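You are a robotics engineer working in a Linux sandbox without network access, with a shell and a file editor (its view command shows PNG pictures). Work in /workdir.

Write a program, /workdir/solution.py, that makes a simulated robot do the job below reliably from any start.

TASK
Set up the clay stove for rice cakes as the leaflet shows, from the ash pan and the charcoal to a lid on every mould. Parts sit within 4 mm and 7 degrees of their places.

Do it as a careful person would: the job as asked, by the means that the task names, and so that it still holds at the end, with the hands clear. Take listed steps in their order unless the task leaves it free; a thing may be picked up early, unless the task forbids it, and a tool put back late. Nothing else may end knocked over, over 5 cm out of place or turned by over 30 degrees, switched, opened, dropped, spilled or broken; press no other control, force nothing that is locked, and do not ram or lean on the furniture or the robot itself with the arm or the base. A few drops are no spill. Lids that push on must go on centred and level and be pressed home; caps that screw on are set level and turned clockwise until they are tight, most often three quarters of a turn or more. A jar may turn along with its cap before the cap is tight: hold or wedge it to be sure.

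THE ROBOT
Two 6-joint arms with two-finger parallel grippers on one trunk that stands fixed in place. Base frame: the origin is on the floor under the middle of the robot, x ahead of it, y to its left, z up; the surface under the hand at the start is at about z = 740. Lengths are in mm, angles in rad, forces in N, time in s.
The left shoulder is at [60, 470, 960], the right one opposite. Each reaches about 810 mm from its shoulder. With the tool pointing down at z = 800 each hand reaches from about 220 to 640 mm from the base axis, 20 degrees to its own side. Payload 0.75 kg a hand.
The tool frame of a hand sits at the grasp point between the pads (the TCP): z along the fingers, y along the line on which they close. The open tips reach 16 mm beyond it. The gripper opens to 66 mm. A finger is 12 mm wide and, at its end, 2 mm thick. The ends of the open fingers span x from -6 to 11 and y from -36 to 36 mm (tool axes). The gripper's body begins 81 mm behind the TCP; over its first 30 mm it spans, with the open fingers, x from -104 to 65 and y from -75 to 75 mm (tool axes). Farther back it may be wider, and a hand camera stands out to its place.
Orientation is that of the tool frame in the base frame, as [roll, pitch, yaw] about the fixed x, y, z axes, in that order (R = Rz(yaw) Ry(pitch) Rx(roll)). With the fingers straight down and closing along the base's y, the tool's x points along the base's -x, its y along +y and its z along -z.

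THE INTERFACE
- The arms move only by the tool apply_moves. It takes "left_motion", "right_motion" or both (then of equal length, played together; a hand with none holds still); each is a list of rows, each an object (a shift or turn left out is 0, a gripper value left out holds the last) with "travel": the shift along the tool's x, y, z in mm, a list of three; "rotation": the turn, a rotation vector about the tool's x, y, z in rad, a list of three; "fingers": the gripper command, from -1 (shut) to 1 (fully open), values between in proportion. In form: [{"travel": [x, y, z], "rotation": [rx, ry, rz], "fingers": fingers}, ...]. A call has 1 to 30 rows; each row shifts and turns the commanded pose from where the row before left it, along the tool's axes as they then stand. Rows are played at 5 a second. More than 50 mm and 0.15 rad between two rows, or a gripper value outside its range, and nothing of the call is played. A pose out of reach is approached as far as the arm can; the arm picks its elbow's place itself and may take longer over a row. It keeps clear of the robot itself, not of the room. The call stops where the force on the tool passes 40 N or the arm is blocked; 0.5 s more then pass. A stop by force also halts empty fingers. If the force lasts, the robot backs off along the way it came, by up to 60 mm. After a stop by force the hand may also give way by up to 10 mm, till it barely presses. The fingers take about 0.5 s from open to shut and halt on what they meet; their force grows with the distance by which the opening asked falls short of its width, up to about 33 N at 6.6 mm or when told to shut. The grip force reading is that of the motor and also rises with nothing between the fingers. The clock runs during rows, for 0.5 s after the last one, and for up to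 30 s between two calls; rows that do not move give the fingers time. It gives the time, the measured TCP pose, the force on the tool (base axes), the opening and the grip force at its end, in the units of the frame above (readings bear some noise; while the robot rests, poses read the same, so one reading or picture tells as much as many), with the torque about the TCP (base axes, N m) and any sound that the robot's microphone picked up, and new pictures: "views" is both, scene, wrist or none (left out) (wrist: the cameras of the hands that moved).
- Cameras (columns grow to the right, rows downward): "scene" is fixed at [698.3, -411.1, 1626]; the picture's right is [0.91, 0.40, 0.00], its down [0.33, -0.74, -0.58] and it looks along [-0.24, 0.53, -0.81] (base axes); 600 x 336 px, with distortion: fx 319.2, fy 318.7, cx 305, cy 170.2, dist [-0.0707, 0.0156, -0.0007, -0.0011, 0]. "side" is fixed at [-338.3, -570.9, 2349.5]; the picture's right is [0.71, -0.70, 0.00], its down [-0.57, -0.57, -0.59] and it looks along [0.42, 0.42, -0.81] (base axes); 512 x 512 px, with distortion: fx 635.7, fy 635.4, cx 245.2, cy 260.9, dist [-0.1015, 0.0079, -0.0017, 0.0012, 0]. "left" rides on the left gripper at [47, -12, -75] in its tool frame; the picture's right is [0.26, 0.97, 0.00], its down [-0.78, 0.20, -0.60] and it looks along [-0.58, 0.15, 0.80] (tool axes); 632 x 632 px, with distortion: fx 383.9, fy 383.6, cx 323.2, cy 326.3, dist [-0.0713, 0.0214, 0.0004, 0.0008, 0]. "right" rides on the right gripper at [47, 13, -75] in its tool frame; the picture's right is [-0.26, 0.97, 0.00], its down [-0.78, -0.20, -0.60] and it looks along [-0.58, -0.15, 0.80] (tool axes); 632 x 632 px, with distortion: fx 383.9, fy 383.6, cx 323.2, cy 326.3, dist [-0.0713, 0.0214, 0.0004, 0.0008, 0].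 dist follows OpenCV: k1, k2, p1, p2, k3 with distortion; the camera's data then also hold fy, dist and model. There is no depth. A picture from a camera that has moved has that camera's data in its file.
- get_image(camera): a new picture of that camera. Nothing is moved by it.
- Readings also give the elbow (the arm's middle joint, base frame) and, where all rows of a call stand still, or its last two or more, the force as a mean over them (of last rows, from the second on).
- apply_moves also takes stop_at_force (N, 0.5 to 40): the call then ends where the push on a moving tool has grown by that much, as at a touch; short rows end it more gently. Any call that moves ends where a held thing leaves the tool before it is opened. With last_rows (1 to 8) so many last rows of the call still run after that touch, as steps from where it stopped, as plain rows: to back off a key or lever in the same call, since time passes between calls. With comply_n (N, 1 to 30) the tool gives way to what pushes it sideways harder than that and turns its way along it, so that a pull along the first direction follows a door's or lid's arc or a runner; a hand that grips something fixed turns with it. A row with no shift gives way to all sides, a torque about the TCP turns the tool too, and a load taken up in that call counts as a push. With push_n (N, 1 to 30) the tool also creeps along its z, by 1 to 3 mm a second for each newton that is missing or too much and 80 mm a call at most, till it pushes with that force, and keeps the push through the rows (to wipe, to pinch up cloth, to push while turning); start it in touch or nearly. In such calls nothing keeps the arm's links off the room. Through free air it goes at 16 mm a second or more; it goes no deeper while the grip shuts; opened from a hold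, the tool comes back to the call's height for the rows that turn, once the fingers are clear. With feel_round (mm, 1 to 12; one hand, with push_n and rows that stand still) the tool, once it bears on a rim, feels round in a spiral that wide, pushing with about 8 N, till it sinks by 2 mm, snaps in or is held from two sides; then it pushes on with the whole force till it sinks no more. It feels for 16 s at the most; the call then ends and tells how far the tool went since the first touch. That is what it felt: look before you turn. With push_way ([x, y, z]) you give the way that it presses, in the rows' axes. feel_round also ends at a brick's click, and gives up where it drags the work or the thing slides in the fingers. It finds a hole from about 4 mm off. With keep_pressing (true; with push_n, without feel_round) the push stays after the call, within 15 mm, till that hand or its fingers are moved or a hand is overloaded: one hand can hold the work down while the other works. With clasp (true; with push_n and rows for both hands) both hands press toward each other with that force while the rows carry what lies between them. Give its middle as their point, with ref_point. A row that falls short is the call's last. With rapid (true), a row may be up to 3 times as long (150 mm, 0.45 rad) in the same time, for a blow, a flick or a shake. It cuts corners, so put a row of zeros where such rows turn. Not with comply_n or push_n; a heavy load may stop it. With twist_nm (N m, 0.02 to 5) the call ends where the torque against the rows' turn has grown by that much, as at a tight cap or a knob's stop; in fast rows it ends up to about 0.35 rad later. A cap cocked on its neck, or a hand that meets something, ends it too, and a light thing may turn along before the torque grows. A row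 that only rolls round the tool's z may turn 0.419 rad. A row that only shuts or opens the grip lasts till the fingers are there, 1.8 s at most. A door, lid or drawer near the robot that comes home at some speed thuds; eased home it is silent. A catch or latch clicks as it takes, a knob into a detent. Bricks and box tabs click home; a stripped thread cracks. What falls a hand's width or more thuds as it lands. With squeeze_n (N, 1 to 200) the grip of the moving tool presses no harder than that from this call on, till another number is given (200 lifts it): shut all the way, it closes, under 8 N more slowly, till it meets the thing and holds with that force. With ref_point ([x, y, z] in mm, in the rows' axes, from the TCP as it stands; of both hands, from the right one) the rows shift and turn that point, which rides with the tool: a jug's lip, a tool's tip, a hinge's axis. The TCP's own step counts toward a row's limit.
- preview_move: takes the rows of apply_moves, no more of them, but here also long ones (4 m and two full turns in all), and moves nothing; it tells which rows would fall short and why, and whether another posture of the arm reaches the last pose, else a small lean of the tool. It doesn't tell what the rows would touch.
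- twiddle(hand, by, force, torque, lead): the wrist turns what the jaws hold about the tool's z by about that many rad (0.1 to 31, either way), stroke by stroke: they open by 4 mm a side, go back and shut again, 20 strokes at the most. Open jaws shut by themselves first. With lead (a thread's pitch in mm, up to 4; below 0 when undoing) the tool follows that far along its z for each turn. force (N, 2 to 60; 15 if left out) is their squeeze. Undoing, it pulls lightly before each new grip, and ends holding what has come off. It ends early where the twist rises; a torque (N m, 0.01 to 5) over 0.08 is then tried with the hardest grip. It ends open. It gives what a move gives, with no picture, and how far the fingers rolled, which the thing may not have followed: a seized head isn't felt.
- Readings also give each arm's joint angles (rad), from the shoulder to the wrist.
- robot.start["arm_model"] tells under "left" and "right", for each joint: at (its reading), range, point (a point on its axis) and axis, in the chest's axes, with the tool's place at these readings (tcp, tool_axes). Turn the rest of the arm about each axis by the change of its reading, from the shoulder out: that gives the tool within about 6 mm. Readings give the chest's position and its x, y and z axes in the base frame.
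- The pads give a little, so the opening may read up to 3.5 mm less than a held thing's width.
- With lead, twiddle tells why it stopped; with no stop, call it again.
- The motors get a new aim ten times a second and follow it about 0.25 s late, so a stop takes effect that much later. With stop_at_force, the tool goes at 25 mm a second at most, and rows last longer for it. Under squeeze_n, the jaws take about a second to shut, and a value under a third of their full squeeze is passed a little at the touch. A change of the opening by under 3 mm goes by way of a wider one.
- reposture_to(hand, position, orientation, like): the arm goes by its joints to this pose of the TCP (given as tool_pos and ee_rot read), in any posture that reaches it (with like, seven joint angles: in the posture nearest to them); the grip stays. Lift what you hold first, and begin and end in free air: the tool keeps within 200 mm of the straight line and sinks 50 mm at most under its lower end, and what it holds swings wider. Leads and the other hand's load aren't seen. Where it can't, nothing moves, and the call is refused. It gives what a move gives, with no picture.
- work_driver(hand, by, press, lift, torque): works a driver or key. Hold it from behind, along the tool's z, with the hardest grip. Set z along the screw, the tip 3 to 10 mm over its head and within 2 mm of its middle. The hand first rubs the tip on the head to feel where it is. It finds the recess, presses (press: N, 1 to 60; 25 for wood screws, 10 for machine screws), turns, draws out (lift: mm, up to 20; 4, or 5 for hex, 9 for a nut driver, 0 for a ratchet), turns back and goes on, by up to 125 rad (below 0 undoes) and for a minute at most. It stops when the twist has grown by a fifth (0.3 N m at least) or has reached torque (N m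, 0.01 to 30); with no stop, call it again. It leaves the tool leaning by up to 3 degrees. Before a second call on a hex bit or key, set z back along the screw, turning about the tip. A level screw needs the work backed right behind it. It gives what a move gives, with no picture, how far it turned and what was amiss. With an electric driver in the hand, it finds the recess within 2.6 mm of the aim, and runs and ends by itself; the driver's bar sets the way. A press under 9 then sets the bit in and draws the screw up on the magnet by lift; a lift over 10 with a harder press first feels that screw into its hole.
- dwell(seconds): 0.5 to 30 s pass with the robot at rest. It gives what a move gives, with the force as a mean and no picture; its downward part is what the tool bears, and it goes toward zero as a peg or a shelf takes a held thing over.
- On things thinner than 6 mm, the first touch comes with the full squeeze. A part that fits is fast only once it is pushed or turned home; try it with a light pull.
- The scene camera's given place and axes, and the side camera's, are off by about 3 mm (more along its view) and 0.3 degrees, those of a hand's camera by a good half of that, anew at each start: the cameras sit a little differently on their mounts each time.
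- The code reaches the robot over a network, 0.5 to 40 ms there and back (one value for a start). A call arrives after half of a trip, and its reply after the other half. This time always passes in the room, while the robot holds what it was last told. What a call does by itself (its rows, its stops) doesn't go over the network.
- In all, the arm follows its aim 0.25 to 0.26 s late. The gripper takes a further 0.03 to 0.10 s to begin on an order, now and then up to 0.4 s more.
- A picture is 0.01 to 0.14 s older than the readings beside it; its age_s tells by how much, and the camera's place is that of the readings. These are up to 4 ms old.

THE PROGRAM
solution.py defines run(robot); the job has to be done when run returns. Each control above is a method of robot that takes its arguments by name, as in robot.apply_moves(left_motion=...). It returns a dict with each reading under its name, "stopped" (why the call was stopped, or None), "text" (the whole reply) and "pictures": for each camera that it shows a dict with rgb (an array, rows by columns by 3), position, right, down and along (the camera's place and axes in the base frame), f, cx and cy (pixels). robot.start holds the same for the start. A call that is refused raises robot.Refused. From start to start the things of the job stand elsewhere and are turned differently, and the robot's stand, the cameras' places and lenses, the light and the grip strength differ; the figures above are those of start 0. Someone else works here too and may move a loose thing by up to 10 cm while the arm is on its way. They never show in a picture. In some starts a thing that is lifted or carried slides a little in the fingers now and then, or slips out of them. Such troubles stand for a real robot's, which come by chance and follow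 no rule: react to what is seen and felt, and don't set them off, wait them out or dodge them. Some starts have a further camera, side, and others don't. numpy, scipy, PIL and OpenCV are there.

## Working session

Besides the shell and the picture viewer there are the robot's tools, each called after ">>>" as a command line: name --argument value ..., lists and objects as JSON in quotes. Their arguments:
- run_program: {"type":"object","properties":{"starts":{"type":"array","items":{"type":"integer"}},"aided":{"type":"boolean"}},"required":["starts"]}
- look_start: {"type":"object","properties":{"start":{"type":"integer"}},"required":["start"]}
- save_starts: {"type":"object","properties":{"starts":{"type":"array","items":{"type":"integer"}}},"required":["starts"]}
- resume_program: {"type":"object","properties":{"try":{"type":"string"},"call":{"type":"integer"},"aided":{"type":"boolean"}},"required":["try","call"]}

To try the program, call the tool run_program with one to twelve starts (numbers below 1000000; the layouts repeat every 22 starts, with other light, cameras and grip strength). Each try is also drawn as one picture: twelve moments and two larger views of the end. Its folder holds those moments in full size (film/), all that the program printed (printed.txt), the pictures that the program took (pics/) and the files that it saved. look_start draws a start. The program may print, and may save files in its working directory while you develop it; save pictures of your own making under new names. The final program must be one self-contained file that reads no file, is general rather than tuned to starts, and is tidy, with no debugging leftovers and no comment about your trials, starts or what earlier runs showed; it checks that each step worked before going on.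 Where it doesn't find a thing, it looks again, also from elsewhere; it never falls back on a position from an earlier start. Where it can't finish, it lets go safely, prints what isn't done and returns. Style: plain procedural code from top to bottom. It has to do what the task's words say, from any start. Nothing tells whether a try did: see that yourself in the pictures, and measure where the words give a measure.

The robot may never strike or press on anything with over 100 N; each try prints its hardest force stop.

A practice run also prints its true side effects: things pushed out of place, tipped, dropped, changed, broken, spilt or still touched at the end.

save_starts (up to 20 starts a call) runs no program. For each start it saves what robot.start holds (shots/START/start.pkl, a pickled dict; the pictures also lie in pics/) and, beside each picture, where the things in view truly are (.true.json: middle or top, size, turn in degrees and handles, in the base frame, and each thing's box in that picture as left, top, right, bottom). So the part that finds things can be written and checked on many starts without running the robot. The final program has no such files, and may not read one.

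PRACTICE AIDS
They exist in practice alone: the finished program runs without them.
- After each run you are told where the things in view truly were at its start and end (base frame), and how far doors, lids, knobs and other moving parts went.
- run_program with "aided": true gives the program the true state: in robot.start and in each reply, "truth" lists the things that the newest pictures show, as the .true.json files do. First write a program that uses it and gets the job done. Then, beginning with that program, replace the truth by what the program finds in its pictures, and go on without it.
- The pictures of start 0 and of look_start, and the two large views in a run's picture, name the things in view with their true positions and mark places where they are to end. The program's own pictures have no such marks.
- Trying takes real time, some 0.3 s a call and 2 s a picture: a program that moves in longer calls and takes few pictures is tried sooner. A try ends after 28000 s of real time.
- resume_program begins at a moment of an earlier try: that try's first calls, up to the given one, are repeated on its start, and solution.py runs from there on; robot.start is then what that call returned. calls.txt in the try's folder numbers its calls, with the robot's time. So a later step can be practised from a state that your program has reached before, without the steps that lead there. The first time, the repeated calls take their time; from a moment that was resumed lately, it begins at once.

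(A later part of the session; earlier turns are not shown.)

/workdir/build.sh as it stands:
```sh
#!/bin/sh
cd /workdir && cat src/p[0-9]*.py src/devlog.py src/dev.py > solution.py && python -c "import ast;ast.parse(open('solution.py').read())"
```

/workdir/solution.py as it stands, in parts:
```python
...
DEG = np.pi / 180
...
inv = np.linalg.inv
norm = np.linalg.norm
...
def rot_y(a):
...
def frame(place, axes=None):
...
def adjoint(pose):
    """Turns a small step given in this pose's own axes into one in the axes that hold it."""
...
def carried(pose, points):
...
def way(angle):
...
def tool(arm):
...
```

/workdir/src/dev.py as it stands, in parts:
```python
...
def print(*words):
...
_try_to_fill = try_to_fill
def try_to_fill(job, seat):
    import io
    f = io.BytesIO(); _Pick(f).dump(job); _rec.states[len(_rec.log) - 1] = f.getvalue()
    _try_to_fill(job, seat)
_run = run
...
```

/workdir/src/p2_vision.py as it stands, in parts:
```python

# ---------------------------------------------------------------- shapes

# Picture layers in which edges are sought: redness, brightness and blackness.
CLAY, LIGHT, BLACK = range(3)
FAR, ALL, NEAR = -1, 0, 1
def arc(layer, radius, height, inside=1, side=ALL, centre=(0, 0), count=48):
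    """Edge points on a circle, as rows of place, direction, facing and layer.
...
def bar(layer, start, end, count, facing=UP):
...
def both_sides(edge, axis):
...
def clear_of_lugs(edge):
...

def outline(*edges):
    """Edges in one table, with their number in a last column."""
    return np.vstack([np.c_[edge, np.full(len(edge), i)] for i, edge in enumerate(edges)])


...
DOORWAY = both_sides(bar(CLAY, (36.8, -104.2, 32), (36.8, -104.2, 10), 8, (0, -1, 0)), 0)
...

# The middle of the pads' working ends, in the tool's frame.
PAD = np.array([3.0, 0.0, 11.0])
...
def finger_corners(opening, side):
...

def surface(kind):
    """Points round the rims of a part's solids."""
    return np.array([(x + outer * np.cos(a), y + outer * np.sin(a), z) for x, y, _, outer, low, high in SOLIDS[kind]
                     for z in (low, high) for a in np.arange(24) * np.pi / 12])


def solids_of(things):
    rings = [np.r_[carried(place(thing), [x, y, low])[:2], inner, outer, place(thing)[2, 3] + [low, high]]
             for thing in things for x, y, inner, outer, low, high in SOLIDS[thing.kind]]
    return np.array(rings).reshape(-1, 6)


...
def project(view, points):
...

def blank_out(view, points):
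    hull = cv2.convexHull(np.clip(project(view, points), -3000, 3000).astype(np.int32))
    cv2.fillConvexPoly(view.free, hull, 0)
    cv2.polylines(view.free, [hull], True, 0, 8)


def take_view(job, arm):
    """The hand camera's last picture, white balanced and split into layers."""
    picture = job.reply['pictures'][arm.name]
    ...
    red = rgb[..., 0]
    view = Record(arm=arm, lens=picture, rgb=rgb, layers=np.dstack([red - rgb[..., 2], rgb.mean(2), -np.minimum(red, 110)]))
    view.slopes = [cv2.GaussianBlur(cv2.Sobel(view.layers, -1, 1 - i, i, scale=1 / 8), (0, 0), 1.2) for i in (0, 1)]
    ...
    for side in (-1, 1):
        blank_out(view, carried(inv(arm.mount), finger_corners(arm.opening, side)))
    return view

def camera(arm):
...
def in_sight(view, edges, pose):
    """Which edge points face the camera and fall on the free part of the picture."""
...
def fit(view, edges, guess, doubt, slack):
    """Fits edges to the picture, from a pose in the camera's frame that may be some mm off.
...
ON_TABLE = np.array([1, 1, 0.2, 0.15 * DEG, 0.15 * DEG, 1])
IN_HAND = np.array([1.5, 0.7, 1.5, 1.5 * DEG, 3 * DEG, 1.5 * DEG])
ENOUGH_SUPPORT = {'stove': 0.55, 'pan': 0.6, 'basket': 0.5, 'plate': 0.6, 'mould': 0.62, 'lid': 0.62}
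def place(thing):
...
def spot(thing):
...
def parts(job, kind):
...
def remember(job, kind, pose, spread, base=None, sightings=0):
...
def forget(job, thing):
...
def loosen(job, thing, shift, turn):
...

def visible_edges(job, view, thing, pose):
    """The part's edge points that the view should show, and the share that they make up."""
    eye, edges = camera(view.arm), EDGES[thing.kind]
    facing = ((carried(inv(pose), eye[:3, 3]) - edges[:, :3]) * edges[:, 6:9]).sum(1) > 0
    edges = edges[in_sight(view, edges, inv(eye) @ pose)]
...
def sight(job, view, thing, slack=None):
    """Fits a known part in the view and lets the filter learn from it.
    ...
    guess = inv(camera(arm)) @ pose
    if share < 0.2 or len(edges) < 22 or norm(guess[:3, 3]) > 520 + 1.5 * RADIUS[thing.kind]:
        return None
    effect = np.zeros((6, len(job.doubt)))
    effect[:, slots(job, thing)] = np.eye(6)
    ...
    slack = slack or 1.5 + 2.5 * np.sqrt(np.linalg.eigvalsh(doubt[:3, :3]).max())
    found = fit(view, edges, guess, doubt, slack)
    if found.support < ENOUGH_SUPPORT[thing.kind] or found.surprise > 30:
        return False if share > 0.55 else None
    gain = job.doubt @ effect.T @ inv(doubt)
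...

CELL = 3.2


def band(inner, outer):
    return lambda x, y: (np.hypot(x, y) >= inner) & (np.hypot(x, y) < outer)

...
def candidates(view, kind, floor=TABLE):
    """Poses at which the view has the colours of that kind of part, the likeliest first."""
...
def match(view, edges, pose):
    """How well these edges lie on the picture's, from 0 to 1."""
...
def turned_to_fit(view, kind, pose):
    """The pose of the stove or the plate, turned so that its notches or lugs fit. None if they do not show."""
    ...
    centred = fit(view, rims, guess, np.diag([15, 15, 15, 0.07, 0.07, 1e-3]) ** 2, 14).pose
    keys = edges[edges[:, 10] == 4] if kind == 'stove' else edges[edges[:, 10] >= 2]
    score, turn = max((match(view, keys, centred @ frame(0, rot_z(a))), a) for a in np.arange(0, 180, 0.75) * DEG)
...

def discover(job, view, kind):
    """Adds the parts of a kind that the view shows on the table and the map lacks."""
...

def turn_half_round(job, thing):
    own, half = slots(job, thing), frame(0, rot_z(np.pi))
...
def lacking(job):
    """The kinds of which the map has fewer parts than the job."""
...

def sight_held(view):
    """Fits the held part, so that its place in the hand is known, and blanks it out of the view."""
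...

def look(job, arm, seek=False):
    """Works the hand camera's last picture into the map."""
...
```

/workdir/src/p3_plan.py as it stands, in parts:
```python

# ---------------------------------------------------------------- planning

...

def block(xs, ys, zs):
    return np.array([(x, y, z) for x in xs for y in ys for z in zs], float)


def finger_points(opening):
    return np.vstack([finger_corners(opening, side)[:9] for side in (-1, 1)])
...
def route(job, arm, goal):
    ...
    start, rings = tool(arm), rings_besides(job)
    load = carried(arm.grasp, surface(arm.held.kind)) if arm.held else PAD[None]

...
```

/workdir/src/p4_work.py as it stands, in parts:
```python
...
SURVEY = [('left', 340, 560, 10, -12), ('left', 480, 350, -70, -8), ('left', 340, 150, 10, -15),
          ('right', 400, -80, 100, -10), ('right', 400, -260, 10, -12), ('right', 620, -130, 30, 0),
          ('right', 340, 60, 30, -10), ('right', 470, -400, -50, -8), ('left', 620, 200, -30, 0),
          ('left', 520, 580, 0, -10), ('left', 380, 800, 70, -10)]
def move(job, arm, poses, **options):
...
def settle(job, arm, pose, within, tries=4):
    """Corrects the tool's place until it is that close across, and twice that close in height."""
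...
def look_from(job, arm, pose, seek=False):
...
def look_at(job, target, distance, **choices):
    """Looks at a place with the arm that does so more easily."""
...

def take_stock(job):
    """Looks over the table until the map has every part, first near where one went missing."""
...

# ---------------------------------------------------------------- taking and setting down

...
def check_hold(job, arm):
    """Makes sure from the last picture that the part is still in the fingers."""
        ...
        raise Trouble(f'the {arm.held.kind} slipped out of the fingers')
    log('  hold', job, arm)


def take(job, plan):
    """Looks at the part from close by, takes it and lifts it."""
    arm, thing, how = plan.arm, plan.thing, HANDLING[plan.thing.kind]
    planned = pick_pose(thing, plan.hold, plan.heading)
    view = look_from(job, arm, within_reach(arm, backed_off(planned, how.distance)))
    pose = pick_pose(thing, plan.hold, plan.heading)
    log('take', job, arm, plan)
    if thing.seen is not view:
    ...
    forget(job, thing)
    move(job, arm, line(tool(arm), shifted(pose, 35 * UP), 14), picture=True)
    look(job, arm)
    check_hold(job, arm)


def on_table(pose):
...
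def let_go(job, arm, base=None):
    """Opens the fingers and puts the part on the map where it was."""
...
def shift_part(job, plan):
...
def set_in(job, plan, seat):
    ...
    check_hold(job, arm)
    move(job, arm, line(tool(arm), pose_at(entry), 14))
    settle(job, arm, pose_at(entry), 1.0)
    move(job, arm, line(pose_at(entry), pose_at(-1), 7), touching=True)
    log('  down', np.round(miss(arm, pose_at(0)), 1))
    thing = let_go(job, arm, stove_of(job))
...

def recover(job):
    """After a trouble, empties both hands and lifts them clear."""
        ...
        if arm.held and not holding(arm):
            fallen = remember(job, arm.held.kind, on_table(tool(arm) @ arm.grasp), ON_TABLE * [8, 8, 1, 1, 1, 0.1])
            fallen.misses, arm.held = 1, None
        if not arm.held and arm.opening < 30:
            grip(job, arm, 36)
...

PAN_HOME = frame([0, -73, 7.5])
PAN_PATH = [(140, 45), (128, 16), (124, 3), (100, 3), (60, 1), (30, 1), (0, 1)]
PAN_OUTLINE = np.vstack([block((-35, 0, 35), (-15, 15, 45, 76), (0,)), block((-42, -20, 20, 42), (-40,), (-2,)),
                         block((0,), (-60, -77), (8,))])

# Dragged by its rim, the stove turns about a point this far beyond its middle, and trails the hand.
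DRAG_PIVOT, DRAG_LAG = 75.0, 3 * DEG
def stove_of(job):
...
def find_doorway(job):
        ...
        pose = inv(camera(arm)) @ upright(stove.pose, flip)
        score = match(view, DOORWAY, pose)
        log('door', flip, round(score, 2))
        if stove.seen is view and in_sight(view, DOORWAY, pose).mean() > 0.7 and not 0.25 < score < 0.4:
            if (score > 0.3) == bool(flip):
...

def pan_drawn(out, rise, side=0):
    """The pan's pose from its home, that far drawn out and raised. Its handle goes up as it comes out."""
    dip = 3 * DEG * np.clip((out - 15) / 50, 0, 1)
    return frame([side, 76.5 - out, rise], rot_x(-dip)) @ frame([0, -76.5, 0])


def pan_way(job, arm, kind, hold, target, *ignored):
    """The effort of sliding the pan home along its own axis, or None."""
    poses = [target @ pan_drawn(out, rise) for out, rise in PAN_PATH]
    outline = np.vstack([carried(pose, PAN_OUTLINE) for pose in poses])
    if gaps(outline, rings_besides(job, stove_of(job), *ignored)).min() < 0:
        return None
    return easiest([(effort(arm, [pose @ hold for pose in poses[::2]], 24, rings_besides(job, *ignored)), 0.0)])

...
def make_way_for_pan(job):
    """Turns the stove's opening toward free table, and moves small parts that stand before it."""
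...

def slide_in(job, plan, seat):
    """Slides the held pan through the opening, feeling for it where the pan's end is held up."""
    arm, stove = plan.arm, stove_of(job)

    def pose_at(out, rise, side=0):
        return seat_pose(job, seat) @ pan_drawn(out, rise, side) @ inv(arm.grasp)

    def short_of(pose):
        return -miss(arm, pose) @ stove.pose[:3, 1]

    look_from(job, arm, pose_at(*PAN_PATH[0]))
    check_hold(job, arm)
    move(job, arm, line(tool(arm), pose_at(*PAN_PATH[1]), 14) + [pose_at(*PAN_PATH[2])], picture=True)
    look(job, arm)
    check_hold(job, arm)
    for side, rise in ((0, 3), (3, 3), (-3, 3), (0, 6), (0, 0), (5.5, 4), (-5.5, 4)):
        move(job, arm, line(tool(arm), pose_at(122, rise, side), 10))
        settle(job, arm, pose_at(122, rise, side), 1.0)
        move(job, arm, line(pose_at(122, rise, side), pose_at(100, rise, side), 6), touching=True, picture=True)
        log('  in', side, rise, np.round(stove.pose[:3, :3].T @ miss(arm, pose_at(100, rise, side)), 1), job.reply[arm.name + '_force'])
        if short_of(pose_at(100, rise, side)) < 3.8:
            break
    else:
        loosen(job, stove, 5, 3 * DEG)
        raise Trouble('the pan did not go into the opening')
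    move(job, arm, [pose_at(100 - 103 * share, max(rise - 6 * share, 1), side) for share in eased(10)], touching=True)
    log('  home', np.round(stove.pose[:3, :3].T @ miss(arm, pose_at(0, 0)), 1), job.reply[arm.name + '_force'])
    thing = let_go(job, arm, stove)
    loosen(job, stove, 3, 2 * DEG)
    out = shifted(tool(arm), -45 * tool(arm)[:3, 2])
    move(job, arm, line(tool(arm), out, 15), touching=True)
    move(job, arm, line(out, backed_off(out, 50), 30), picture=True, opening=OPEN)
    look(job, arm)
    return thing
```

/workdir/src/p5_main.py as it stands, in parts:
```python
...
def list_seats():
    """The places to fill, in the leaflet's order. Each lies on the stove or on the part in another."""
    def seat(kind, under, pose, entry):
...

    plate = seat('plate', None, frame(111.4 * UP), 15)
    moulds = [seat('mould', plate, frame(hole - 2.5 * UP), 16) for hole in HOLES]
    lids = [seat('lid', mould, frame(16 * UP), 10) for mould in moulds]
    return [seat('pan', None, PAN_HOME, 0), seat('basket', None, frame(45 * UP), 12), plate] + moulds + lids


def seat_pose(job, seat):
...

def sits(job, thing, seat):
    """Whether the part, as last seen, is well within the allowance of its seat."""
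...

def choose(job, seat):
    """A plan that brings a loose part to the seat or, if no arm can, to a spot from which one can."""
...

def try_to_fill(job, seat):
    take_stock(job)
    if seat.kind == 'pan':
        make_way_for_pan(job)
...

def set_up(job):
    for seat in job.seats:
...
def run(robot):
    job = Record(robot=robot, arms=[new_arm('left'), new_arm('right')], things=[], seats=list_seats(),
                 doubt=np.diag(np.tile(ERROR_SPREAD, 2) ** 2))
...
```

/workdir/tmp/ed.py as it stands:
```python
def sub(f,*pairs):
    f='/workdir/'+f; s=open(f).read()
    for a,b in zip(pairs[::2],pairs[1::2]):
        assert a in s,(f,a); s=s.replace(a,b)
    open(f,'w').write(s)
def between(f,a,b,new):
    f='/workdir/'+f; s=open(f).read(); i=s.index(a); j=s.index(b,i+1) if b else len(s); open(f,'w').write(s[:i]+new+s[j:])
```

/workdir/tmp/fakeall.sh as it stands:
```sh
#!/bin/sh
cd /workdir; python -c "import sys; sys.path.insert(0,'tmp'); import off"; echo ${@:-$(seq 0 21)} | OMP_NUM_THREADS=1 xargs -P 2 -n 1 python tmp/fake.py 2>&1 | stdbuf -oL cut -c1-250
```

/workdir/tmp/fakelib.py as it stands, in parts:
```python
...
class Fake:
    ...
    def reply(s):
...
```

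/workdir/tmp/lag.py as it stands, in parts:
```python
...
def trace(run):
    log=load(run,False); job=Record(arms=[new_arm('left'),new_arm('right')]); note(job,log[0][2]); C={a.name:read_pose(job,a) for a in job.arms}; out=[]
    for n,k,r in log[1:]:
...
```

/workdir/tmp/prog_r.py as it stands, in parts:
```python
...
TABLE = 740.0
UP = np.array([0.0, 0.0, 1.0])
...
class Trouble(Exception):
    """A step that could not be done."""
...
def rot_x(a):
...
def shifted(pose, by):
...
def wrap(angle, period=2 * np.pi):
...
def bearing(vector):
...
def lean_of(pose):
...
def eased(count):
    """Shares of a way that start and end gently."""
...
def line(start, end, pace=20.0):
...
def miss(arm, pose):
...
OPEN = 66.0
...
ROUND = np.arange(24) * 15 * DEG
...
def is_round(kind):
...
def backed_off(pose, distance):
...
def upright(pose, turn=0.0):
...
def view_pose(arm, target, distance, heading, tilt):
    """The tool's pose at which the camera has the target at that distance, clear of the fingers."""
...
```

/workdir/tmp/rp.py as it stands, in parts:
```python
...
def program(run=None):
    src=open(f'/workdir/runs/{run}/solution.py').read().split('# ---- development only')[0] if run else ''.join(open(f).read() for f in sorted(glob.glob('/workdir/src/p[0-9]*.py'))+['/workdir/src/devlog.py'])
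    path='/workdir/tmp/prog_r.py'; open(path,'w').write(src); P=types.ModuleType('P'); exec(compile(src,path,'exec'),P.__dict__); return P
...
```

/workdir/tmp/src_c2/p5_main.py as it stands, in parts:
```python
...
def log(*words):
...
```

```bash
cd /workdir && python - <<'E'
import sys; sys.path.insert(0,'tmp')
from ed import *
f='src/p2_vision.py'
sub(f,"# Picture layers in which edges are sought: redness, brightness and blackness.","# Picture layers in which edges are sought: redness, paleness and blackness.",
 "rgb.mean(2), -np.minimum","rgb[..., 1:].mean(2), -np.minimum")
between(f,"def outline(*edges)","# The middle of the pads'",'''def hole_arcs(layer, radius, height, side):
    return np.vstack([arc(layer, radius, height, -1, side, hole[:2], 20) for hole in HOLES])


def outline(*edges):
    """Edges in one table, with their number in a last column."""
    return np.vstack([np.c_[edge, np.full(len(edge), i)] for i, edge in enumerate(edges)])


def block(xs, ys, zs):
    return np.array([(x, y, z) for x in xs for y in ys for z in zs], float)


def drum(x, y, radius, heights):
    return np.array([radius * way(a) + [x, y, z] for z in heights for a in np.arange(24) * np.pi / 12])


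# Each part is described from the middle of its underside. The stove's opening faces -y, its
# notches and the plate's lugs lie on x, and the pan's handle points along -y.
HOLES = [np.zeros(3)] + [67.1 * way((30 + 60 * i) * DEG) for i in range(6)]
NOTCHES = both_sides(both_sides(bar(CLAY, (116, 18, 120.6), (124, 18, 120.6), 5), 0), 1)
JAMBS = both_sides(bar(CLAY, (36.5, -105.4, 33), (36.5, -105.4, 11), 14, (0, -1, 0)), 0)
LINTEL = arc(CLAY, 111, 34.5, 1, NEAR, count=144)[101:115]
PAN_ENDS = [bar(LIGHT, (-28, 74.2, 20.8), (28, 74.2, 20.8), 12), bar(LIGHT, (30, -37.9, 31.5), (-30, -37.9, 31.5), 12),
            both_sides(bar(CLAY, (6.8, -73, 23), (6.8, -48, 23), 7, (-1, 0, 0)), 0),
            both_sides(bar(CLAY, (6.3, -73, 9), (6.3, -48, 9), 7, (1, 0, 0)), 0),
            bar(CLAY, (-4, -77.4, 10.5), (4, -77.4, 10.5), 5, (0, -1, 0))]
BASKET_TOP = [arc(LIGHT, 52.7, 32, -1), arc(LIGHT, 8.6, 56.5, count=16)]
EDGES = {
    'stove': outline(clear_of_lugs(arc(CLAY, 126.7, 119.4, 1, FAR, count=120)),
                     clear_of_lugs(arc(CLAY, 114.6, 120.8, -1, NEAR, count=96)),
                     clear_of_lugs(arc(CLAY, 114.1, 111.9, -1, FAR, count=96)),
                     arc(CLAY, 122.5, 82.5, -1, NEAR, count=72), arc(CLAY, 124.8, 95.2, 1, NEAR, count=72),
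                     arc(CLAY, 108.6, 0, 1, NEAR), NOTCHES, JAMBS, LINTEL),
    'pan': outline(both_sides(bar(LIGHT, (32, 70, 23), (32, -30, 23), 18), 0), *PAN_ENDS),
    'basket': outline(arc(BLACK, 53.6, 0, 1, NEAR), arc(LIGHT, 54.8, 32.2, 1, NEAR), *BASKET_TOP),
    'plate': outline(clear_of_lugs(arc(CLAY, 110.7, 10.6, 1, FAR, count=64)),
                     clear_of_lugs(arc(CLAY, 110.5, 0.4, 1, NEAR, count=64)),
                     hole_arcs(CLAY, 24, 10.6, NEAR), hole_arcs(CLAY, 24.2, 0.9, FAR),
                     both_sides(both_sides(bar(CLAY, (124, 14.7, 10.7), (113, 14.7, 10.7), 5, (0, -1, 0)), 0), 1),
                     both_sides(both_sides(bar(CLAY, (124, 14.2, 0.5), (113, 14.2, 0.5), 5, (0, 1, 0)), 0), 1)),
    'mould': outline(arc(CLAY, 24.4, 22.5, -1, NEAR), arc(CLAY, 28.7, 22, 1, FAR), arc(CLAY, 28.3, 13.5, 1, NEAR)),
    'lid': outline(arc(CLAY, 28.9, 8.6, 1, FAR), arc(CLAY, 28.9, 6, 1, NEAR)),
}
EDGES_AT_STOVE = {
    'pan': outline(both_sides(bar(CLAY, (35.1, 74, 23.6), (35.1, 20, 23.6), 14), 0),
                   bar(CLAY, (-30, 77, 22.3), (30, 77, 22.3), 14),
                   both_sides(bar(CLAY, (41.6, -38, 30), (41.6, -38, 8), 7, (0, -1, 0)), 0), *PAN_ENDS),
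    'basket': outline(arc(LIGHT, 54.8, 32.2), *BASKET_TOP),
    'plate': outline(hole_arcs(LIGHT, 23.9, 10.9, NEAR), hole_arcs(LIGHT, 24.1, 11, FAR)),
    'lid': outline(arc(LIGHT, 28.9, 9)),
}

# Upright rings that fill each part: middle x and y, inner and outer radius, bottom and top.
SOLIDS = {
    'stove': [(0, 0, 0, 107, 0, 8), (0, 0, 0, 109.5, 8, 45), (0, 0, 88, 114, 45, 62), (0, 0, 96, 120, 62, 82),
              (0, 0, 101, 123, 82, 110), (0, 0, 115, 125.5, 110, 118)],
    'pan': [(0, 45, 0, 46, 0, 23), (0, -8, 0, 48, 0, 30), (0, -60, 0, 16, 0, 23)],
    'basket': [(0, 0, 0, 55, 0, 32), (0, 0, 0, 9, 32, 56)],
    'plate': [(0, 0, 0, 110.5, 0, 10.5), (113, 0, 0, 17, 0, 10.5), (-113, 0, 0, 17, 0, 10.5)],
    'mould': [(0, 0, 0, 28, 12.5, 22.5), (0, 0, 0, 21, 0, 12.5)],
    'lid': [(0, 0, 0, 29, 6, 9), (0, 0, 0, 21, 0, 13), (0, 0, 0, 9, 13, 34)],
}

# Convex pieces that cover each part.
HULLS = {kind: [drum(x, y, outer, heights) for x, y, _, outer, *heights in SOLIDS[kind]] for kind in SOLIDS}
HULLS['pan'] = [block((-35, 0, 35), (-10, 20, 50, 77), (0, 22)), block((-42, -20, 20, 42), (-39, -36), (0, 32)),
                block((-35, 35), (-36, -10), (23,)), block((-6, 6), (-78, -60, -39), (8, 23))]
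RADIUS = {'stove': 126.5, 'pan': 80.0, 'basket': 55.0, 'plate': 127.0, 'mould': 28.0, 'lid': 29.0}
MASS = {'stove': 0.0, 'pan': 0.15, 'basket': 0.2, 'plate': 0.5, 'mould': 0.03, 'lid': 0.03}
COUNT = {'stove': 1, 'plate': 1, 'basket': 1, 'pan': 1, 'mould': 7, 'lid': 7}

''')
between(f,"def surface(kind)","def solids_of","")
between(f,"def blank_out(view, points)","def take_view",'''def shadow(view, points):
    """The pixels that a convex thing covers, given its points in the camera's frame."""
    hull = cv2.convexHull(np.clip(project(view, points), -3000, 3000).astype(np.int32))
    return cv2.fillConvexPoly(np.zeros_like(view.free), hull, 1)


def blank_out(view, pixels):
    view.free &= 1 - cv2.dilate(pixels, cv2.getStructuringElement(cv2.MORPH_ELLIPSE, (9, 9)))


''')
sub(f,"blank_out(view, carried(inv(arm.mount), finger_corners(arm.opening, side)))","blank_out(view, shadow(view, carried(inv(arm.mount), finger_corners(arm.opening, side))))")
sub(f,'''def visible_edges(job, view, thing, pose):
    """The part's edge points that the view should show, and the share that they make up."""
    eye, edges = camera(view.arm), EDGES[thing.kind]
''','''def edges_at(job, kind, pose):
    """The edges that a part shows at this pose, against the table or against the stove."""
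    for stove in parts(job, 'stove') if kind in EDGES_AT_STOVE else ():
        x, y, z = carried(inv(stove.pose), pose[:3, 3])
        if z > 3 and (np.hypot(x, y) < 130 or (kind == 'pan' and abs(x) < 12 and -225 < y < 0)):
            return EDGES_AT_STOVE[kind]
    return EDGES[kind]


def visible_edges(job, view, thing, pose):
    """The part's edge points that the view should show, and the share that they make up."""
    eye, edges = camera(view.arm), edges_at(job, thing.kind, pose)
''',
'''    if share < 0.2 or len(edges) < 22 or norm(guess[:3, 3]) > 520 + 1.5 * RADIUS[thing.kind]:
        return None
''','''    if len(edges) < 16 or norm(guess[:3, 3]) > 520 + 1.5 * RADIUS[thing.kind]:
        return None
''',
'''    found = fit(view, edges, guess, doubt, slack)
    if found.support < ENOUGH_SUPPORT[thing.kind] or found.surprise > 30:
''','''    glimpse = share < 0.25
    if glimpse and (slack > 13 or not thing.sightings):
        return None
    found = fit(view, edges, guess, doubt, slack)
    if found.support < ENOUGH_SUPPORT[thing.kind] + 0.12 * glimpse or found.surprise > 30:
''',
"keys = edges[edges[:, 10] == 4] if kind == 'stove'","keys = NOTCHES if kind == 'stove'")
between(f,"def sight_held(view)","def look(job",'''def sight_held(job, view):
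    """Fits the held part, which may have slid or swung in the fingers, and blanks it out of the view."""
    arm, kind = view.arm, view.arm.held.kind
    edges, fits = edges_at(job, kind, tool(arm) @ arm.grasp), []
    into_part = adjoint(inv(arm.grasp) @ frame(PAD))
    for give, swung in [(1, 0)] + [(2.5, angle * DEG) for angle in (0, 5, -5, 10, -10, 16, -16, 24, -24)]:
        guess = inv(arm.mount) @ frame(PAD, rot_y(swung)) @ frame(-PAD) @ arm.grasp
        shown = edges[in_sight(view, edges, guess)]
        if len(shown) > 12 and not any(found.support > 0.85 for _, found in fits):
            found = fit(view, shown, guess, into_part @ np.diag(IN_HAND * give) ** 2 @ into_part.T, 3.0 * give)
            if found.support > ENOUGH_SUPPORT[kind] and found.surprise < 30:
                fits.append((found.support - 0.04 * give - 0.3 * abs(swung), found))
    arm.held.seen = view if fits else None
    if fits:
        arm.held.found = max(fits, key=lambda option: option[0])[1]
        arm.grasp = arm.mount @ arm.held.found.pose
    pose = inv(arm.mount) @ arm.grasp
    covered = np.max([shadow(view, carried(pose, hull)) for hull in HULLS[kind]], 0)
    for x, y, _ in HOLES if kind == 'plate' else ():
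        covered &= 1 - np.min([shadow(view, carried(pose, drum(x, y, 24, [z]))) for z in (0, 10.5)], 0)
    blank_out(view, covered)


''')
sub(f,"        sight_held(view)","        sight_held(job, view)")
sub('src/p3_plan.py','''def block(xs, ys, zs):
    return np.array([(x, y, z) for x in xs for y in ys for z in zs], float)


''','',"carried(arm.grasp, surface(arm.held.kind))","carried(arm.grasp, np.vstack(HULLS[arm.held.kind]))")
f='src/p4_work.py'
sub(f,"score = match(view, DOORWAY, pose)","score = match(view, np.r_[JAMBS, LINTEL], pose)","in_sight(view, DOORWAY, pose)","in_sight(view, JAMBS, pose)",
'''PAN_OUTLINE = np.vstack([block((-35, 0, 35), (-15, 15, 45, 76), (0,)), block((-42, -20, 20, 42), (-40,), (-2,)),
                         block((0,), (-60, -77), (8,))])
''','',"carried(pose, PAN_OUTLINE)","carried(pose, np.vstack(HULLS['pan']))")
E
cat > tmp/rl.py <<'E'
# re-runs only the vision of a run with the current sources: the run's own program drives, with its vision functions replaced
from rp import *
def hybrid(run):
    old=open(f'/workdir/runs/{run}/solution.py').read().split('# ---- development only')[0]; new=open('/workdir/src/p2_vision.py').read()
    a=old.index('# ---------------------------------------------------------------- shapes'); b=old.index('# ---------------------------------------------------------------- planning')
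    P=types.ModuleType('P'); exec(compile(old[:a]+new+old[b:],'hyb','exec'),P.__dict__); return P
E
grep -n "surface\|DOORWAY" src/*.py tmp/rp.py tmp/fakelib.py tmp/off.py
```

```text
(no output)
```

```bash
cd /workdir && python - <<'E'
import sys; sys.path.insert(0,'tmp')
from ed import *
f='src/p2_vision.py'
between(f,"def discover(job, view, kind)","def turn_half_round",'''def guesses(job, view, kind):
    """Where a lacking part may be: pose, base, spread and slack. One that was dropped may lie on the stove."""
    for pose in candidates(view, kind):
        near = [other for other in job.things
                if norm(spot(other)[:2] - pose[:2, 3]) < 0.7 * max(RADIUS[other.kind], RADIUS[kind])]
        if all(other.misses or (kind == 'stove' and other.base) for other in near):
            pose = turned_to_fit(view, kind, pose) if kind in ('stove', 'plate') else pose
            if pose is not None:
                yield pose, None, ON_TABLE * [150, 150, 1, 1, 1, 0.2], 5 + 0.06 * RADIUS[kind]
    for stove in parts(job, 'stove') if kind == job.kind and kind in LEVEL else ():
        for point in block(*[np.arange(-96, 97, 32)] * 2, [LEVEL[kind]]):
            if stove.seen is view and norm(point[:2]) + RADIUS[kind] < 140:
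                yield frame(point), stove, [20, 20, 6, 0.12, 0.12, 0.1], 18


def discover(job, view, kind):
    """Adds the parts of a kind that the view shows and the map lacks."""
    for pose, base, spread, slack in guesses(job, view, kind):
        known = [other for other in parts(job, kind) if not other.misses]
        if kind not in lacking(job):
            return
        thing = remember(job, kind, pose, spread, base)
        if not sight(job, view, thing, slack) or any(norm(spot(other) - spot(thing)) < RADIUS[kind] for other in known):
            forget(job, thing)
            continue
        old = min((other for other in parts(job, kind) if other.misses), key=lambda other: norm(spot(other) - spot(thing)), default=None)
        if old:
            if kind == 'stove' and thing.pose[:3, 0] @ old.pose[:3, 0] < 0:
                turn_half_round(job, thing)
            for other in job.things:
                other.base = thing if other.base is old else other.base
            forget(job, old)


''')
sub(f,"CELL = 3.2\n","CELL = 3.2\n\n# How high above the table each part sits in the stove.\nLEVEL = {'basket': 43.8, 'plate': 111.9, 'mould': 110.1, 'lid': 127.0}\n")
f='src/p4_work.py'
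between(f,"def take_stock(job)","# ---------------------------------------------------------------- taking",'''def survey(job):
    """Looks over the whole table, in up to three rounds, until the map has every part."""
    for shift, turn in ((0, 0), (-45, 35), (45, -35)):
        for name, x, y, heading, tilt in SURVEY:
            if lacking(job):
                arm = job.arms[name == 'right']
                look_from(job, arm, view_pose(arm, [x, y + shift, TABLE], 400, (heading + turn) * DEG, tilt * DEG), seek=True)


def take_stock(job):
    """Seeks the parts that have gone missing: first near where they were, then all over the table."""
    if any(thing.misses for thing in job.things):
        for distance, headings in ((300, ROUND), (400, ROUND[3::6]), (240, ROUND[::6])):
            for thing in [thing for thing in job.things if thing.misses]:
                if thing.kind in lacking(job) and thing.misses:
                    look_at(job, spot(thing) + 100 * UP * (thing.kind == 'stove'), distance, headings=headings)
        survey(job)
    for thing in [thing for thing in job.things if thing.misses]:
        if thing.kind == 'stove':
            raise Trouble('the stove was not found again')
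        forget(job, thing)


''')
sub(f,'''    log('  hold', job, arm)

''','''    log('  hold', job, arm)


def carry(job, arm, poses, **options):
    """Moves the held part, and looks at it and at what lies ahead."""
    move(job, arm, poses, picture=True, **options)
    look(job, arm)
    check_hold(job, arm)

''',
'''    move(job, arm, line(tool(arm), shifted(pose, 35 * UP), 14), picture=True)
    look(job, arm)
    check_hold(job, arm)
''','''    carry(job, arm, line(tool(arm), shifted(pose, 0 if thing.kind == 'pan' and thing.base else 35 * UP), 14))
''',
'''    move(job, arm, line(tool(arm), pose_at(entry), 14))
    settle(job, arm, pose_at(entry), 1.0)
    move(job, arm, line(pose_at(entry), pose_at(-1), 7), touching=True)
''','''    carry(job, arm, line(tool(arm), pose_at(entry), 14))
    settle(job, arm, pose_at(entry), 1.2)
    move(job, arm, line(pose_at(entry), pose_at(4), 7))
    settle(job, arm, pose_at(4), 0.8, 3)
    log('  above', np.round(miss(arm, pose_at(4)), 1))
    move(job, arm, [pose_at(1), pose_at(-1.5)], touching=True)
''',
'''            fallen = remember(job, arm.held.kind, on_table(tool(arm) @ arm.grasp), ON_TABLE * [8, 8, 1, 1, 1, 0.1])
            fallen.misses, arm.held = 1, None
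''','''            note_fall(job, arm)
''',
'''def recover(job):''','''def note_fall(job, arm):
    """Puts a part that has slipped out on the map below the hand, to be sought there."""
    kind, stove, pose = arm.held.kind, stove_of(job), upright(tool(arm) @ arm.grasp)
    on_stove = inv(stove.pose) @ pose
    if norm(on_stove[:2, 3]) < (182 if kind == 'pan' else 120):
        on_stove[2, 3] = LEVEL.get(kind, 5)
        fallen = remember(job, kind, on_stove, [6, 6, 5, 0.1, 0.1, 0.1], stove)
    else:
        fallen = remember(job, kind, on_table(pose), ON_TABLE * [8, 8, 1, 1, 1, 0.1])
    fallen.misses, arm.held = 1, None


def recover(job):''')
between(f,"PAN_HOME =","# Dragged by its rim",'''PAN_HOME = frame([0, -73.5, 7.7])
PAN_NOSE = np.array([0.0, 77.0, 0.0])

# The pan's way in, as the distance from home and the height of its nose over the sill: to where the
# camera sees the doorway over it, up to the wall, through the doorway, and home.
PAN_DOWN = [(140, 45), (128, 16), (128, -3)]
PAN_AIMED = [(126, 2.3), (122, 2.3), (119, 2.3)]
PAN_THROUGH = [(115, 2.3), (112, 1.8), (109, 1), (105, 0), (101, 0)]
PAN_PATH = [(140, 45), (128, 0), (100, 0), (60, 0), (30, 0), (0, 0)]

''')
between(f,"def pan_drawn","def pan_way",'''def pan_drawn(out, rise, side=0):
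    """The pan's pose from its home, that far drawn out and raised. Its handle goes up as it comes out."""
    dip = 2 * DEG * np.clip((out - 15) / 50, 0, 1)
    return frame(PAN_NOSE + [side, -out, rise], rot_x(-dip)) @ frame(-PAN_NOSE)


''')
sub(f,"for pose in poses[::2]], 24,","for pose in poses[:2] + poses[3::2]], 24,")
between(f,"def slide_in",None,'''def slide_in(job, plan, seat):
    """Aims the held pan at the doorway by sight, and slides it home. Where it is held up, it aims anew."""
    arm, stove = plan.arm, stove_of(job)

    def pose_at(out, rise, side=0):
        return seat_pose(job, seat) @ pan_drawn(out, rise, side) @ inv(arm.grasp)

    def nose():
        side, along, rise = carried(inv(seat_pose(job, seat)) @ tool(arm) @ arm.grasp, PAN_NOSE) - PAN_NOSE
        return Record(out=-along, rise=rise, side=side)

    if not plan.thing.base:
        look_from(job, arm, pose_at(*PAN_DOWN[0]))
        check_hold(job, arm)
        move(job, arm, line(tool(arm), pose_at(*PAN_DOWN[1]), 14))
    for side, higher in ((0, 0), (0, 0), (0, -1.5), (1.5, 0), (-1.5, 0), (0, 1.5), (3, 0), (-3, 0)):
        if nose().out < 105:
            break
        move(job, arm, [pose_at(126, nose().rise, nose().side)], touching=True)
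        carry(job, arm, line(tool(arm), pose_at(*PAN_DOWN[2]), 10))
        for _ in range(3):
            for i, (out, rise) in enumerate(PAN_AIMED):
                (carry if i else move)(job, arm, [pose_at(out, rise + higher, side)])
                log('  nose', np.round(list(vars(nose()).values()), 1))
            if abs(nose().side - side) < 1 and abs(nose().rise - rise - higher) < 1.3:
                break
        move(job, arm, [pose_at(out, rise + higher, side) for out, rise in PAN_THROUGH], touching=True, picture=True)
        log('  in', side, higher, np.round(list(vars(nose()).values()), 1), job.reply[arm.name + '_force'])
        loosen(job, stove, *((3, 1.5 * DEG) if nose().out > 105 else (0, 0)))
    if nose().out > 105:
        raise Trouble('the pan did not go into the opening')
    start = nose().out
    move(job, arm, [pose_at(start - (start + 3) * share, 0) for share in eased(int(start / 12) + 2)], touching=True)
    log('  home', np.round(list(vars(nose()).values()), 1), job.reply[arm.name + '_force'])
    thing = let_go(job, arm, stove)
    loosen(job, stove, 3, 2 * DEG)
    out = shifted(tool(arm), -45 * tool(arm)[:3, 2])
    move(job, arm, line(tool(arm), out, 15), touching=True)
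    move(job, arm, line(out, backed_off(out, 50), 30), picture=True, opening=OPEN)
    look(job, arm)
    return thing
''')
f='src/p5_main.py'
sub(f,'''    plate = seat('plate', None, frame(111.4 * UP), 15)
    moulds = [seat('mould', plate, frame(hole - 2.5 * UP), 16) for hole in HOLES]
    lids = [seat('lid', mould, frame(16 * UP), 10) for mould in moulds]
    return [seat('pan', None, PAN_HOME, 0), seat('basket', None, frame(45 * UP), 12), plate] + moulds + lids
''','''    plate = seat('plate', None, frame(LEVEL['plate'] * UP), 15)
    moulds = [seat('mould', plate, frame(hole + (LEVEL['mould'] - LEVEL['plate']) * UP), 16) for hole in HOLES]
    lids = [seat('lid', mould, frame((LEVEL['lid'] - LEVEL['mould']) * UP), 10) for mould in moulds]
    return [seat('pan', None, PAN_HOME, 0), seat('basket', None, frame(LEVEL['basket'] * UP), 13), plate] + moulds + lids
''')
between(f,"def sits(","def choose",'''def misfit(job, thing, seat):
    """How far the part is from its seat, as a share of the 4 mm and 7 degrees allowed.

    The plate is judged at its holes, as their places depend on its turn.
    """
    off = inv(seat_pose(job, seat)) @ place(thing)
    turn = 0 if is_round(thing.kind) else wrap(bearing(off[:3, 0]), np.pi)
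    shift = norm(off[:3, 3] * [1, 1, 0.7]) + 67 * abs(turn) * (thing.kind == 'plate')
    log('  sits', thing.kind, np.round(off[:3, 3], 1), 'lean', round(lean_of(off) / DEG, 1), 'turn', round(turn / DEG, 1), job, thing.seen and thing.seen.arm, thing)
    return max(shift / 4, max(abs(turn), lean_of(off)) / (7 * DEG))


def claim(job, seat, allowed):
    """Gives the seat to a part that was seen to sit in it, if there is one."""
    for thing in parts(job, seat.kind):
        if thing.base and thing.seen and not thing.seated and not thing.misses and misfit(job, thing, seat) < allowed:
            seat.part, thing.seated = thing, True
            return True
    return False


''')
between(f,"def try_to_fill","def set_up",'''def try_to_fill(job, seat, allowed):
    take_stock(job)
    if claim(job, seat, allowed):
        return
    if all(thing.seated for thing in parts(job, seat.kind)):
        survey(job)
    if seat.kind == 'pan' and not any(thing.base for thing in job.things):
        make_way_for_pan(job)
    plan, direct = choose(job, seat)
    if not direct:
        return shift_part(job, plan)
    if seat.kind == 'pan':
        look_from(job, plan.arm, plan.target @ pan_drawn(*PAN_PATH[0]) @ plan.hold)
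        log('rehearse', job, plan.arm)
    take(job, plan)
    thing = (slide_in if seat.kind == 'pan' else set_in)(job, plan, seat)
    thing.misses = int(not thing.seen)
    take_stock(job)
    claim(job, seat, allowed)


def fill(job, seat):
    """Works at a seat until a part is seen to sit in it, asking less of it at each try."""
    job.kind = seat.kind
    for allowed in np.linspace(0.5 if seat.kind == 'plate' else 0.7, 0.95, 8):
        try:
            try_to_fill(job, seat, allowed)
        except Trouble as trouble:
            print(trouble)
            recover(job)
        if seat.part:
            return
    raise Trouble(f'no {seat.kind} could be seated')


''')
sub(f,"seats=list_seats(),","seats=list_seats(), kind=None,","    take_stock(job)\n    job.stove_home","    survey(job)\n    job.stove_home")
sub('src/dev.py',"def try_to_fill(job, seat):","def try_to_fill(job, seat, *a):","_try_to_fill(job, seat)","_try_to_fill(job, seat, *a)")
E
./build.sh; sed -i 's/job=Record(arms=\[new_arm/job=Record(kind=None,arms=[new_arm/' tmp/off.py; grep -n "def fresh" -A3 tmp/off.py; sh tmp/fakeall.sh 0 3
```

```text
8:def fresh():
9-    return Record(arms=[new_arm('left'),new_arm('right')],things=[],doubt=np.diag(np.tile(ERROR_SPREAD,2)**2))
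10-def draw(job,view,extra=()):
11-    im=np.clip(view.rgb,0,255); im=(255*(im/255)**.8); im[view.free==0]=im[view.free==0]*.6+[0,0,70]; im=cv2.resize(im.astype(np.uint8),None,fx=2,fy=2,interpolation=cv2.INTER_CUBIC)
3 t 500 cpu 11 moved [-24.   5.] door 128 in 17 drags 31 22 30 22 25 | L28 L32 L0 L0 L16 L0 L0 L8 L16 L32 L32 L0 L0 L0 L0 L0 L32 R16 L0  
0 t 528 cpu 13 moved [ 4. 20.] door 120 in 17 drags -35 -30 | L28 L32 L0 L0 L0 L0 L0 L16 L32 R0 L0 R36 L0 L0 L0 L0 L8 L32 R0 L0 R0 L0  
```

>>> run_program --starts '[3,4,5]' --aided true

```text
start 3: the program ran to its end; ended at 626 s after 357 calls; force stops 0; side effects: none; picture: runs/015_start3/film.png
truly, at the start (base frame, mm): clay stove middle [484.0, 375.0, 800.0], turned 87.0 degrees; ash pan middle [293.0, 634.0, 756.0], turned 8.0 degrees; charcoal basket middle [279.0, 886.0, 768.0], turned -154.0 degrees; mould plate middle [483.0, 667.0, 745.0], turned -88.0 degrees; clay mould middle [279.0, 281.0, 751.0], turned -164.0 degrees; mould lid middle [266.0, 45.0, 757.0], turned -121.0 degrees; clay mould middle [279.0, -92.0, 751.0], turned 87.0 degrees; mould lid middle [342.0, 188.0, 757.0], turned -67.0 degrees; clay mould middle [355.0, 68.0, 751.0], turned -91.0 degrees; mould lid middle [432.0, 74.0, 757.0], turned -86.0 degrees; clay mould middle [276.0, 396.0, 751.0], turned -70.0 degrees; mould lid middle [597.0, -141.0, 757.0], turned -56.0 degrees; clay mould middle [557.0, -19.0, 751.0], turned -85.0 degrees; mould lid middle [520.0, 175.0, 757.0], turned -87.0 degrees; clay mould middle [445.0, -17.0, 751.0], turned 158.0 degrees; mould lid middle [653.0, 91.0, 757.0], turned -141.0 degrees
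truly, at the end (base frame, mm): clay stove middle [511.0, 350.0, 800.0], turned 164.0 degrees; ash pan middle [530.0, 422.0, 764.0], turned 165.0 degrees; charcoal basket middle [510.0, 348.0, 812.0], turned 134.0 degrees; mould plate middle [510.0, 350.0, 857.0], turned 164.0 degrees; clay mould middle [576.0, 367.0, 861.0], turned -150.0 degrees; mould lid middle [530.0, 416.0, 884.0], turned -61.0 degrees; clay mould middle [464.0, 398.0, 861.0], turned 147.0 degrees; mould lid middle [576.0, 366.0, 884.0], turned -52.0 degrees; clay mould middle [530.0, 416.0, 861.0], turned -91.0 degrees; mould lid middle [464.0, 398.0, 884.0], turned -56.0 degrees; clay mould middle [510.0, 350.0, 861.0], turned -40.0 degrees; mould lid middle [558.0, 301.0, 884.0], turned 0.0 degrees; clay mould middle [492.0, 284.0, 861.0], turned -84.0 degrees; mould lid middle [446.0, 333.0, 884.0], turned -162.0 degrees; clay mould middle [445.0, 333.0, 861.0], turned -121.0 degrees; mould lid middle [493.0, 284.0, 884.0], turned 163.0 degrees
clock 626.0 calls 358

start 4: the program crashed; ended at 1434 s after 678 calls; force stops 0; side effects: none; picture: runs/015_start4/film.png
truly, at the start (base frame, mm): clay stove middle [473.0, 170.0, 800.0], turned -87.0 degrees; ash pan middle [292.0, 444.0, 756.0], turned -1.0 degrees; charcoal basket middle [327.0, 664.0, 768.0], turned -171.0 degrees; mould plate middle [496.0, 447.0, 745.0], turned -90.0 degrees; clay mould middle [254.0, 129.0, 751.0], turned 96.0 degrees; mould lid middle [202.0, -126.0, 757.0], turned -155.0 degrees; clay mould middle [342.0, -112.0, 751.0], turned -6.0 degrees; mould lid middle [443.0, -20.0, 757.0], turned -100.0 degrees; clay mould middle [592.0, -313.0, 751.0], turned -12.0 degrees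; mould lid middle [331.0, -29.0, 757.0], turned 12.0 degrees; clay mould middle [480.0, -98.0, 751.0], turned 0.0 degrees; mould lid middle [365.0, -203.0, 757.0], turned 164.0 degrees; clay mould middle [468.0, -200.0, 751.0], turned -161.0 degrees; mould lid middle [546.0, -17.0, 757.0], turned -78.0 degrees; clay mould middle [585.0, -202.0, 751.0], turned -91.0 degrees; mould lid middle [632.0, -119.0, 757.0], turned 115.0 degrees
truly, at the end (base frame, mm): clay stove middle [475.0, 174.0, 800.0], turned -140.0 degrees; ash pan middle [426.0, 231.0, 764.0], turned -140.0 degrees; charcoal basket middle [476.0, 174.0, 812.0], turned 111.0 degrees; mould plate middle [477.0, 173.0, 857.0], turned -140.0 degrees; clay mould middle [477.0, 172.0, 861.0], turned 107.0 degrees; mould lid middle [202.0, -126.0, 757.0], turned -155.0 degrees; clay mould middle [502.0, 237.0, 861.0], turned -10.0 degrees; mould lid middle [436.0, 225.0, 884.0], turned -149.0 degrees; clay mould middle [543.0, 185.0, 861.0], turned -65.0 degrees; mould lid middle [501.0, 237.0, 884.0], turned 53.0 degrees; clay mould middle [435.0, 226.0, 861.0], turned -50.0 degrees; mould lid middle [265.0, -5.0, 757.0], turned 149.0 degrees; clay mould middle [453.0, 110.0, 861.0], turned 164.0 degrees; mould lid middle [411.0, 161.0, 884.0], turned -11.0 degrees; clay mould middle [520.0, 120.0, 861.0], turned 144.0 degrees; mould lid middle [632.0, -119.0, 757.0], turned 115.0 degrees
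the fingers missed the lid
the fingers missed the lid
the fingers missed the lid
the fingers missed the lid
the fingers missed the lid
the fingers missed the lid
the fingers missed the lid
clock 1433.8 calls 679
Traceback (most recent call last):
  File "solution.py", line 1731, in run
    _run(_rec)
    ~~~~^^^^^^
  File "solution.py", line 1673, in run
    set_up(job)
    ~~~~~~^^^^^
  File "solution.py", line 1653, in set_up
    fill(job, seat)
    ~~~~^^^^^^^^^^^
  File "solution.py", line 1647, in fill
    raise Trouble(f'no {seat.kind} could be seated')
<run_path>.Trouble: no lid could be seated

start 5: the program crashed; ended at 178 s after 86 calls; force stops 2, the hardest at 40 N; side effects: cs plate is still touched; picture: runs/015_start5/film.png
truly, at the start (base frame, mm): clay stove middle [537.0, 385.0, 800.0], turned -90.0 degrees; ash pan middle [359.0, 624.0, 756.0], turned 17.0 degrees; charcoal basket middle [366.0, 860.0, 768.0], turned -94.0 degrees; mould plate middle [562.0, 714.0, 745.0], turned 87.0 degrees; clay mould middle [290.0, 272.0, 751.0], turned 45.0 degrees; mould lid middle [316.0, 115.0, 757.0], turned 113.0 degrees; clay mould middle [433.0, -17.0, 751.0], turned -159.0 degrees; mould lid middle [377.0, 203.0, 757.0], turned -94.0 degrees; clay mould middle [635.0, -117.0, 751.0], turned -38.0 degrees; mould lid middle [334.0, -2.0, 757.0], turned -111.0 degrees; clay mould middle [540.0, 177.0, 751.0], turned -70.0 degrees; mould lid middle [548.0, 82.0, 757.0], turned -101.0 degrees; clay mould middle [650.0, 104.0, 751.0], turned -142.0 degrees; mould lid middle [715.0, 259.0, 757.0], turned 170.0 degrees; clay mould middle [580.0, -27.0, 751.0], turned 103.0 degrees; mould lid middle [380.0, -142.0, 757.0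], turned 52.0 degrees
truly, at the end (base frame, mm): clay stove middle [540.0, 417.0, 800.0], turned -139.0 degrees; ash pan middle [492.0, 474.0, 764.0], turned -139.0 degrees; charcoal basket middle [539.0, 417.0, 812.0], turned -157.0 degrees; mould plate middle [537.0, 701.0, 765.0], turned 88.0 degrees; clay mould middle [290.0, 272.0, 751.0], turned 45.0 degrees; mould lid middle [316.0, 115.0, 757.0], turned 113.0 degrees; clay mould middle [433.0, -17.0, 751.0], turned -159.0 degrees; mould lid middle [377.0, 203.0, 757.0], turned -94.0 degrees; clay mould middle [635.0, -117.0, 751.0], turned -38.0 degrees; mould lid middle [334.0, -2.0, 757.0], turned -111.0 degrees; clay mould middle [540.0, 177.0, 751.0], turned -70.0 degrees; mould lid middle [548.0, 82.0, 757.0], turned -101.0 degrees; clay mould middle [650.0, 104.0, 751.0], turned -142.0 degrees; mould lid middle [715.0, 259.0, 757.0], turned 170.0 degrees; clay mould middle [580.0, -27.0, 751.0], turned 103.0 degrees; mould lid middle [380.0, -142.0, 757.0], turned 52.0 degrees
 (slide_in if seat.kind == 'pan' else set_in)(job, plan, seat)
  File "solution.py", line 1313, in set_in
    look_from(job, arm, within_reach(arm, pose_at(entry + 25)))
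    ~~~~~~~~~^^^^^^^^^^^^^^^^^^^^^^^^^^^^^^^^^^^^^^^^^^^^^^^^^^
  File "solution.py", line 1178, in look_from
    go(job, arm, pose, picture=True, opening=None if arm.held else OPEN)
    ~~^^^^^^^^^^^^^^^^^^^^^^^^^^^^^^^^^^^^^^^^^^^^^^^^^^^^^^^^^^^^^^^^^^
  File "solution.py", line 1174, in go
    move(job, arm, route(job, arm, goal), **options)
    ~~~~^^^^^^^^^^^^^^^^^^^^^^^^^^^^^^^^^^^^^^^^^^^^
  File "solution.py", line 1150, in move
    raise Trouble(f'the {arm.name} arm was stopped: {job.reply["stopped"] or "out of reach"}')
<run_path>.Trouble: the left arm was stopped: stopped in row 2 (left hand): the force on the tool passed its limit at 40 N (the readings are from after the stop); the commanded pose is now the measured one

During handling of the above exception, another exception occurred:

Traceback (most recent call last):
  File "solution.py", line 1731, in run
    _run(_rec)
    ~~~~^^^^^^
  File "solution.py", line 1673, in run
    set_up(job)
    ~~~~~~^^^^^
  File "solution.py", line 1653, in set_up
    fill(job, seat)
    ~~~~^^^^^^^^^^^
  File "solution.py", line 1644, in fill
    recover(job)
    ~~~~~~~^^^^^
  File "solution.py", line 1357, in recover
    set_aside(job, arm, best[1], best[2])
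    ~~~~~~~~~^^^^^^^^^^^^^^^^^^^^^^^^^^^^
  File "solution.py", line 1294, in set_aside
    look_from(job, arm, within_reach(arm, pose_at(35)))
    ~~~~~~~~~^^^^^^^^^^^^^^^^^^^^^^^^^^^^^^^^^^^^^^^^^^
  File "solution.py", line 1178, in look_from
    go(job, arm, pose, picture=True, opening=None if arm.held else OPEN)
    ~~^^^^^^^^^^^^^^^^^^^^^^^^^^^^^^^^^^^^^^^^^^^^^^^^^^^^^^^^^^^^^^^^^^
  File "solution.py", line 1174, in go
    move(job, arm, route(job, arm, goal), **options)
    ~~~~^^^^^^^^^^^^^^^^^^^^^^^^^^^^^^^^^^^^^^^^^^^^
  File "solution.py", line 1150, in move
    raise Trouble(f'the {arm.name} arm was stopped: {job.reply["stopped"] or "out of reach"}')
<run_path>.Trouble: the left arm was stopped: stopped in row 4 (left hand): the force on the tool passed its limit at 40 N (the readings are from after the stop); the commanded pose is now the measured one
```

```bash
cd /workdir; ls runs | tail -4
```

```text
014_start0
015_start3
015_start4
015_start5
```

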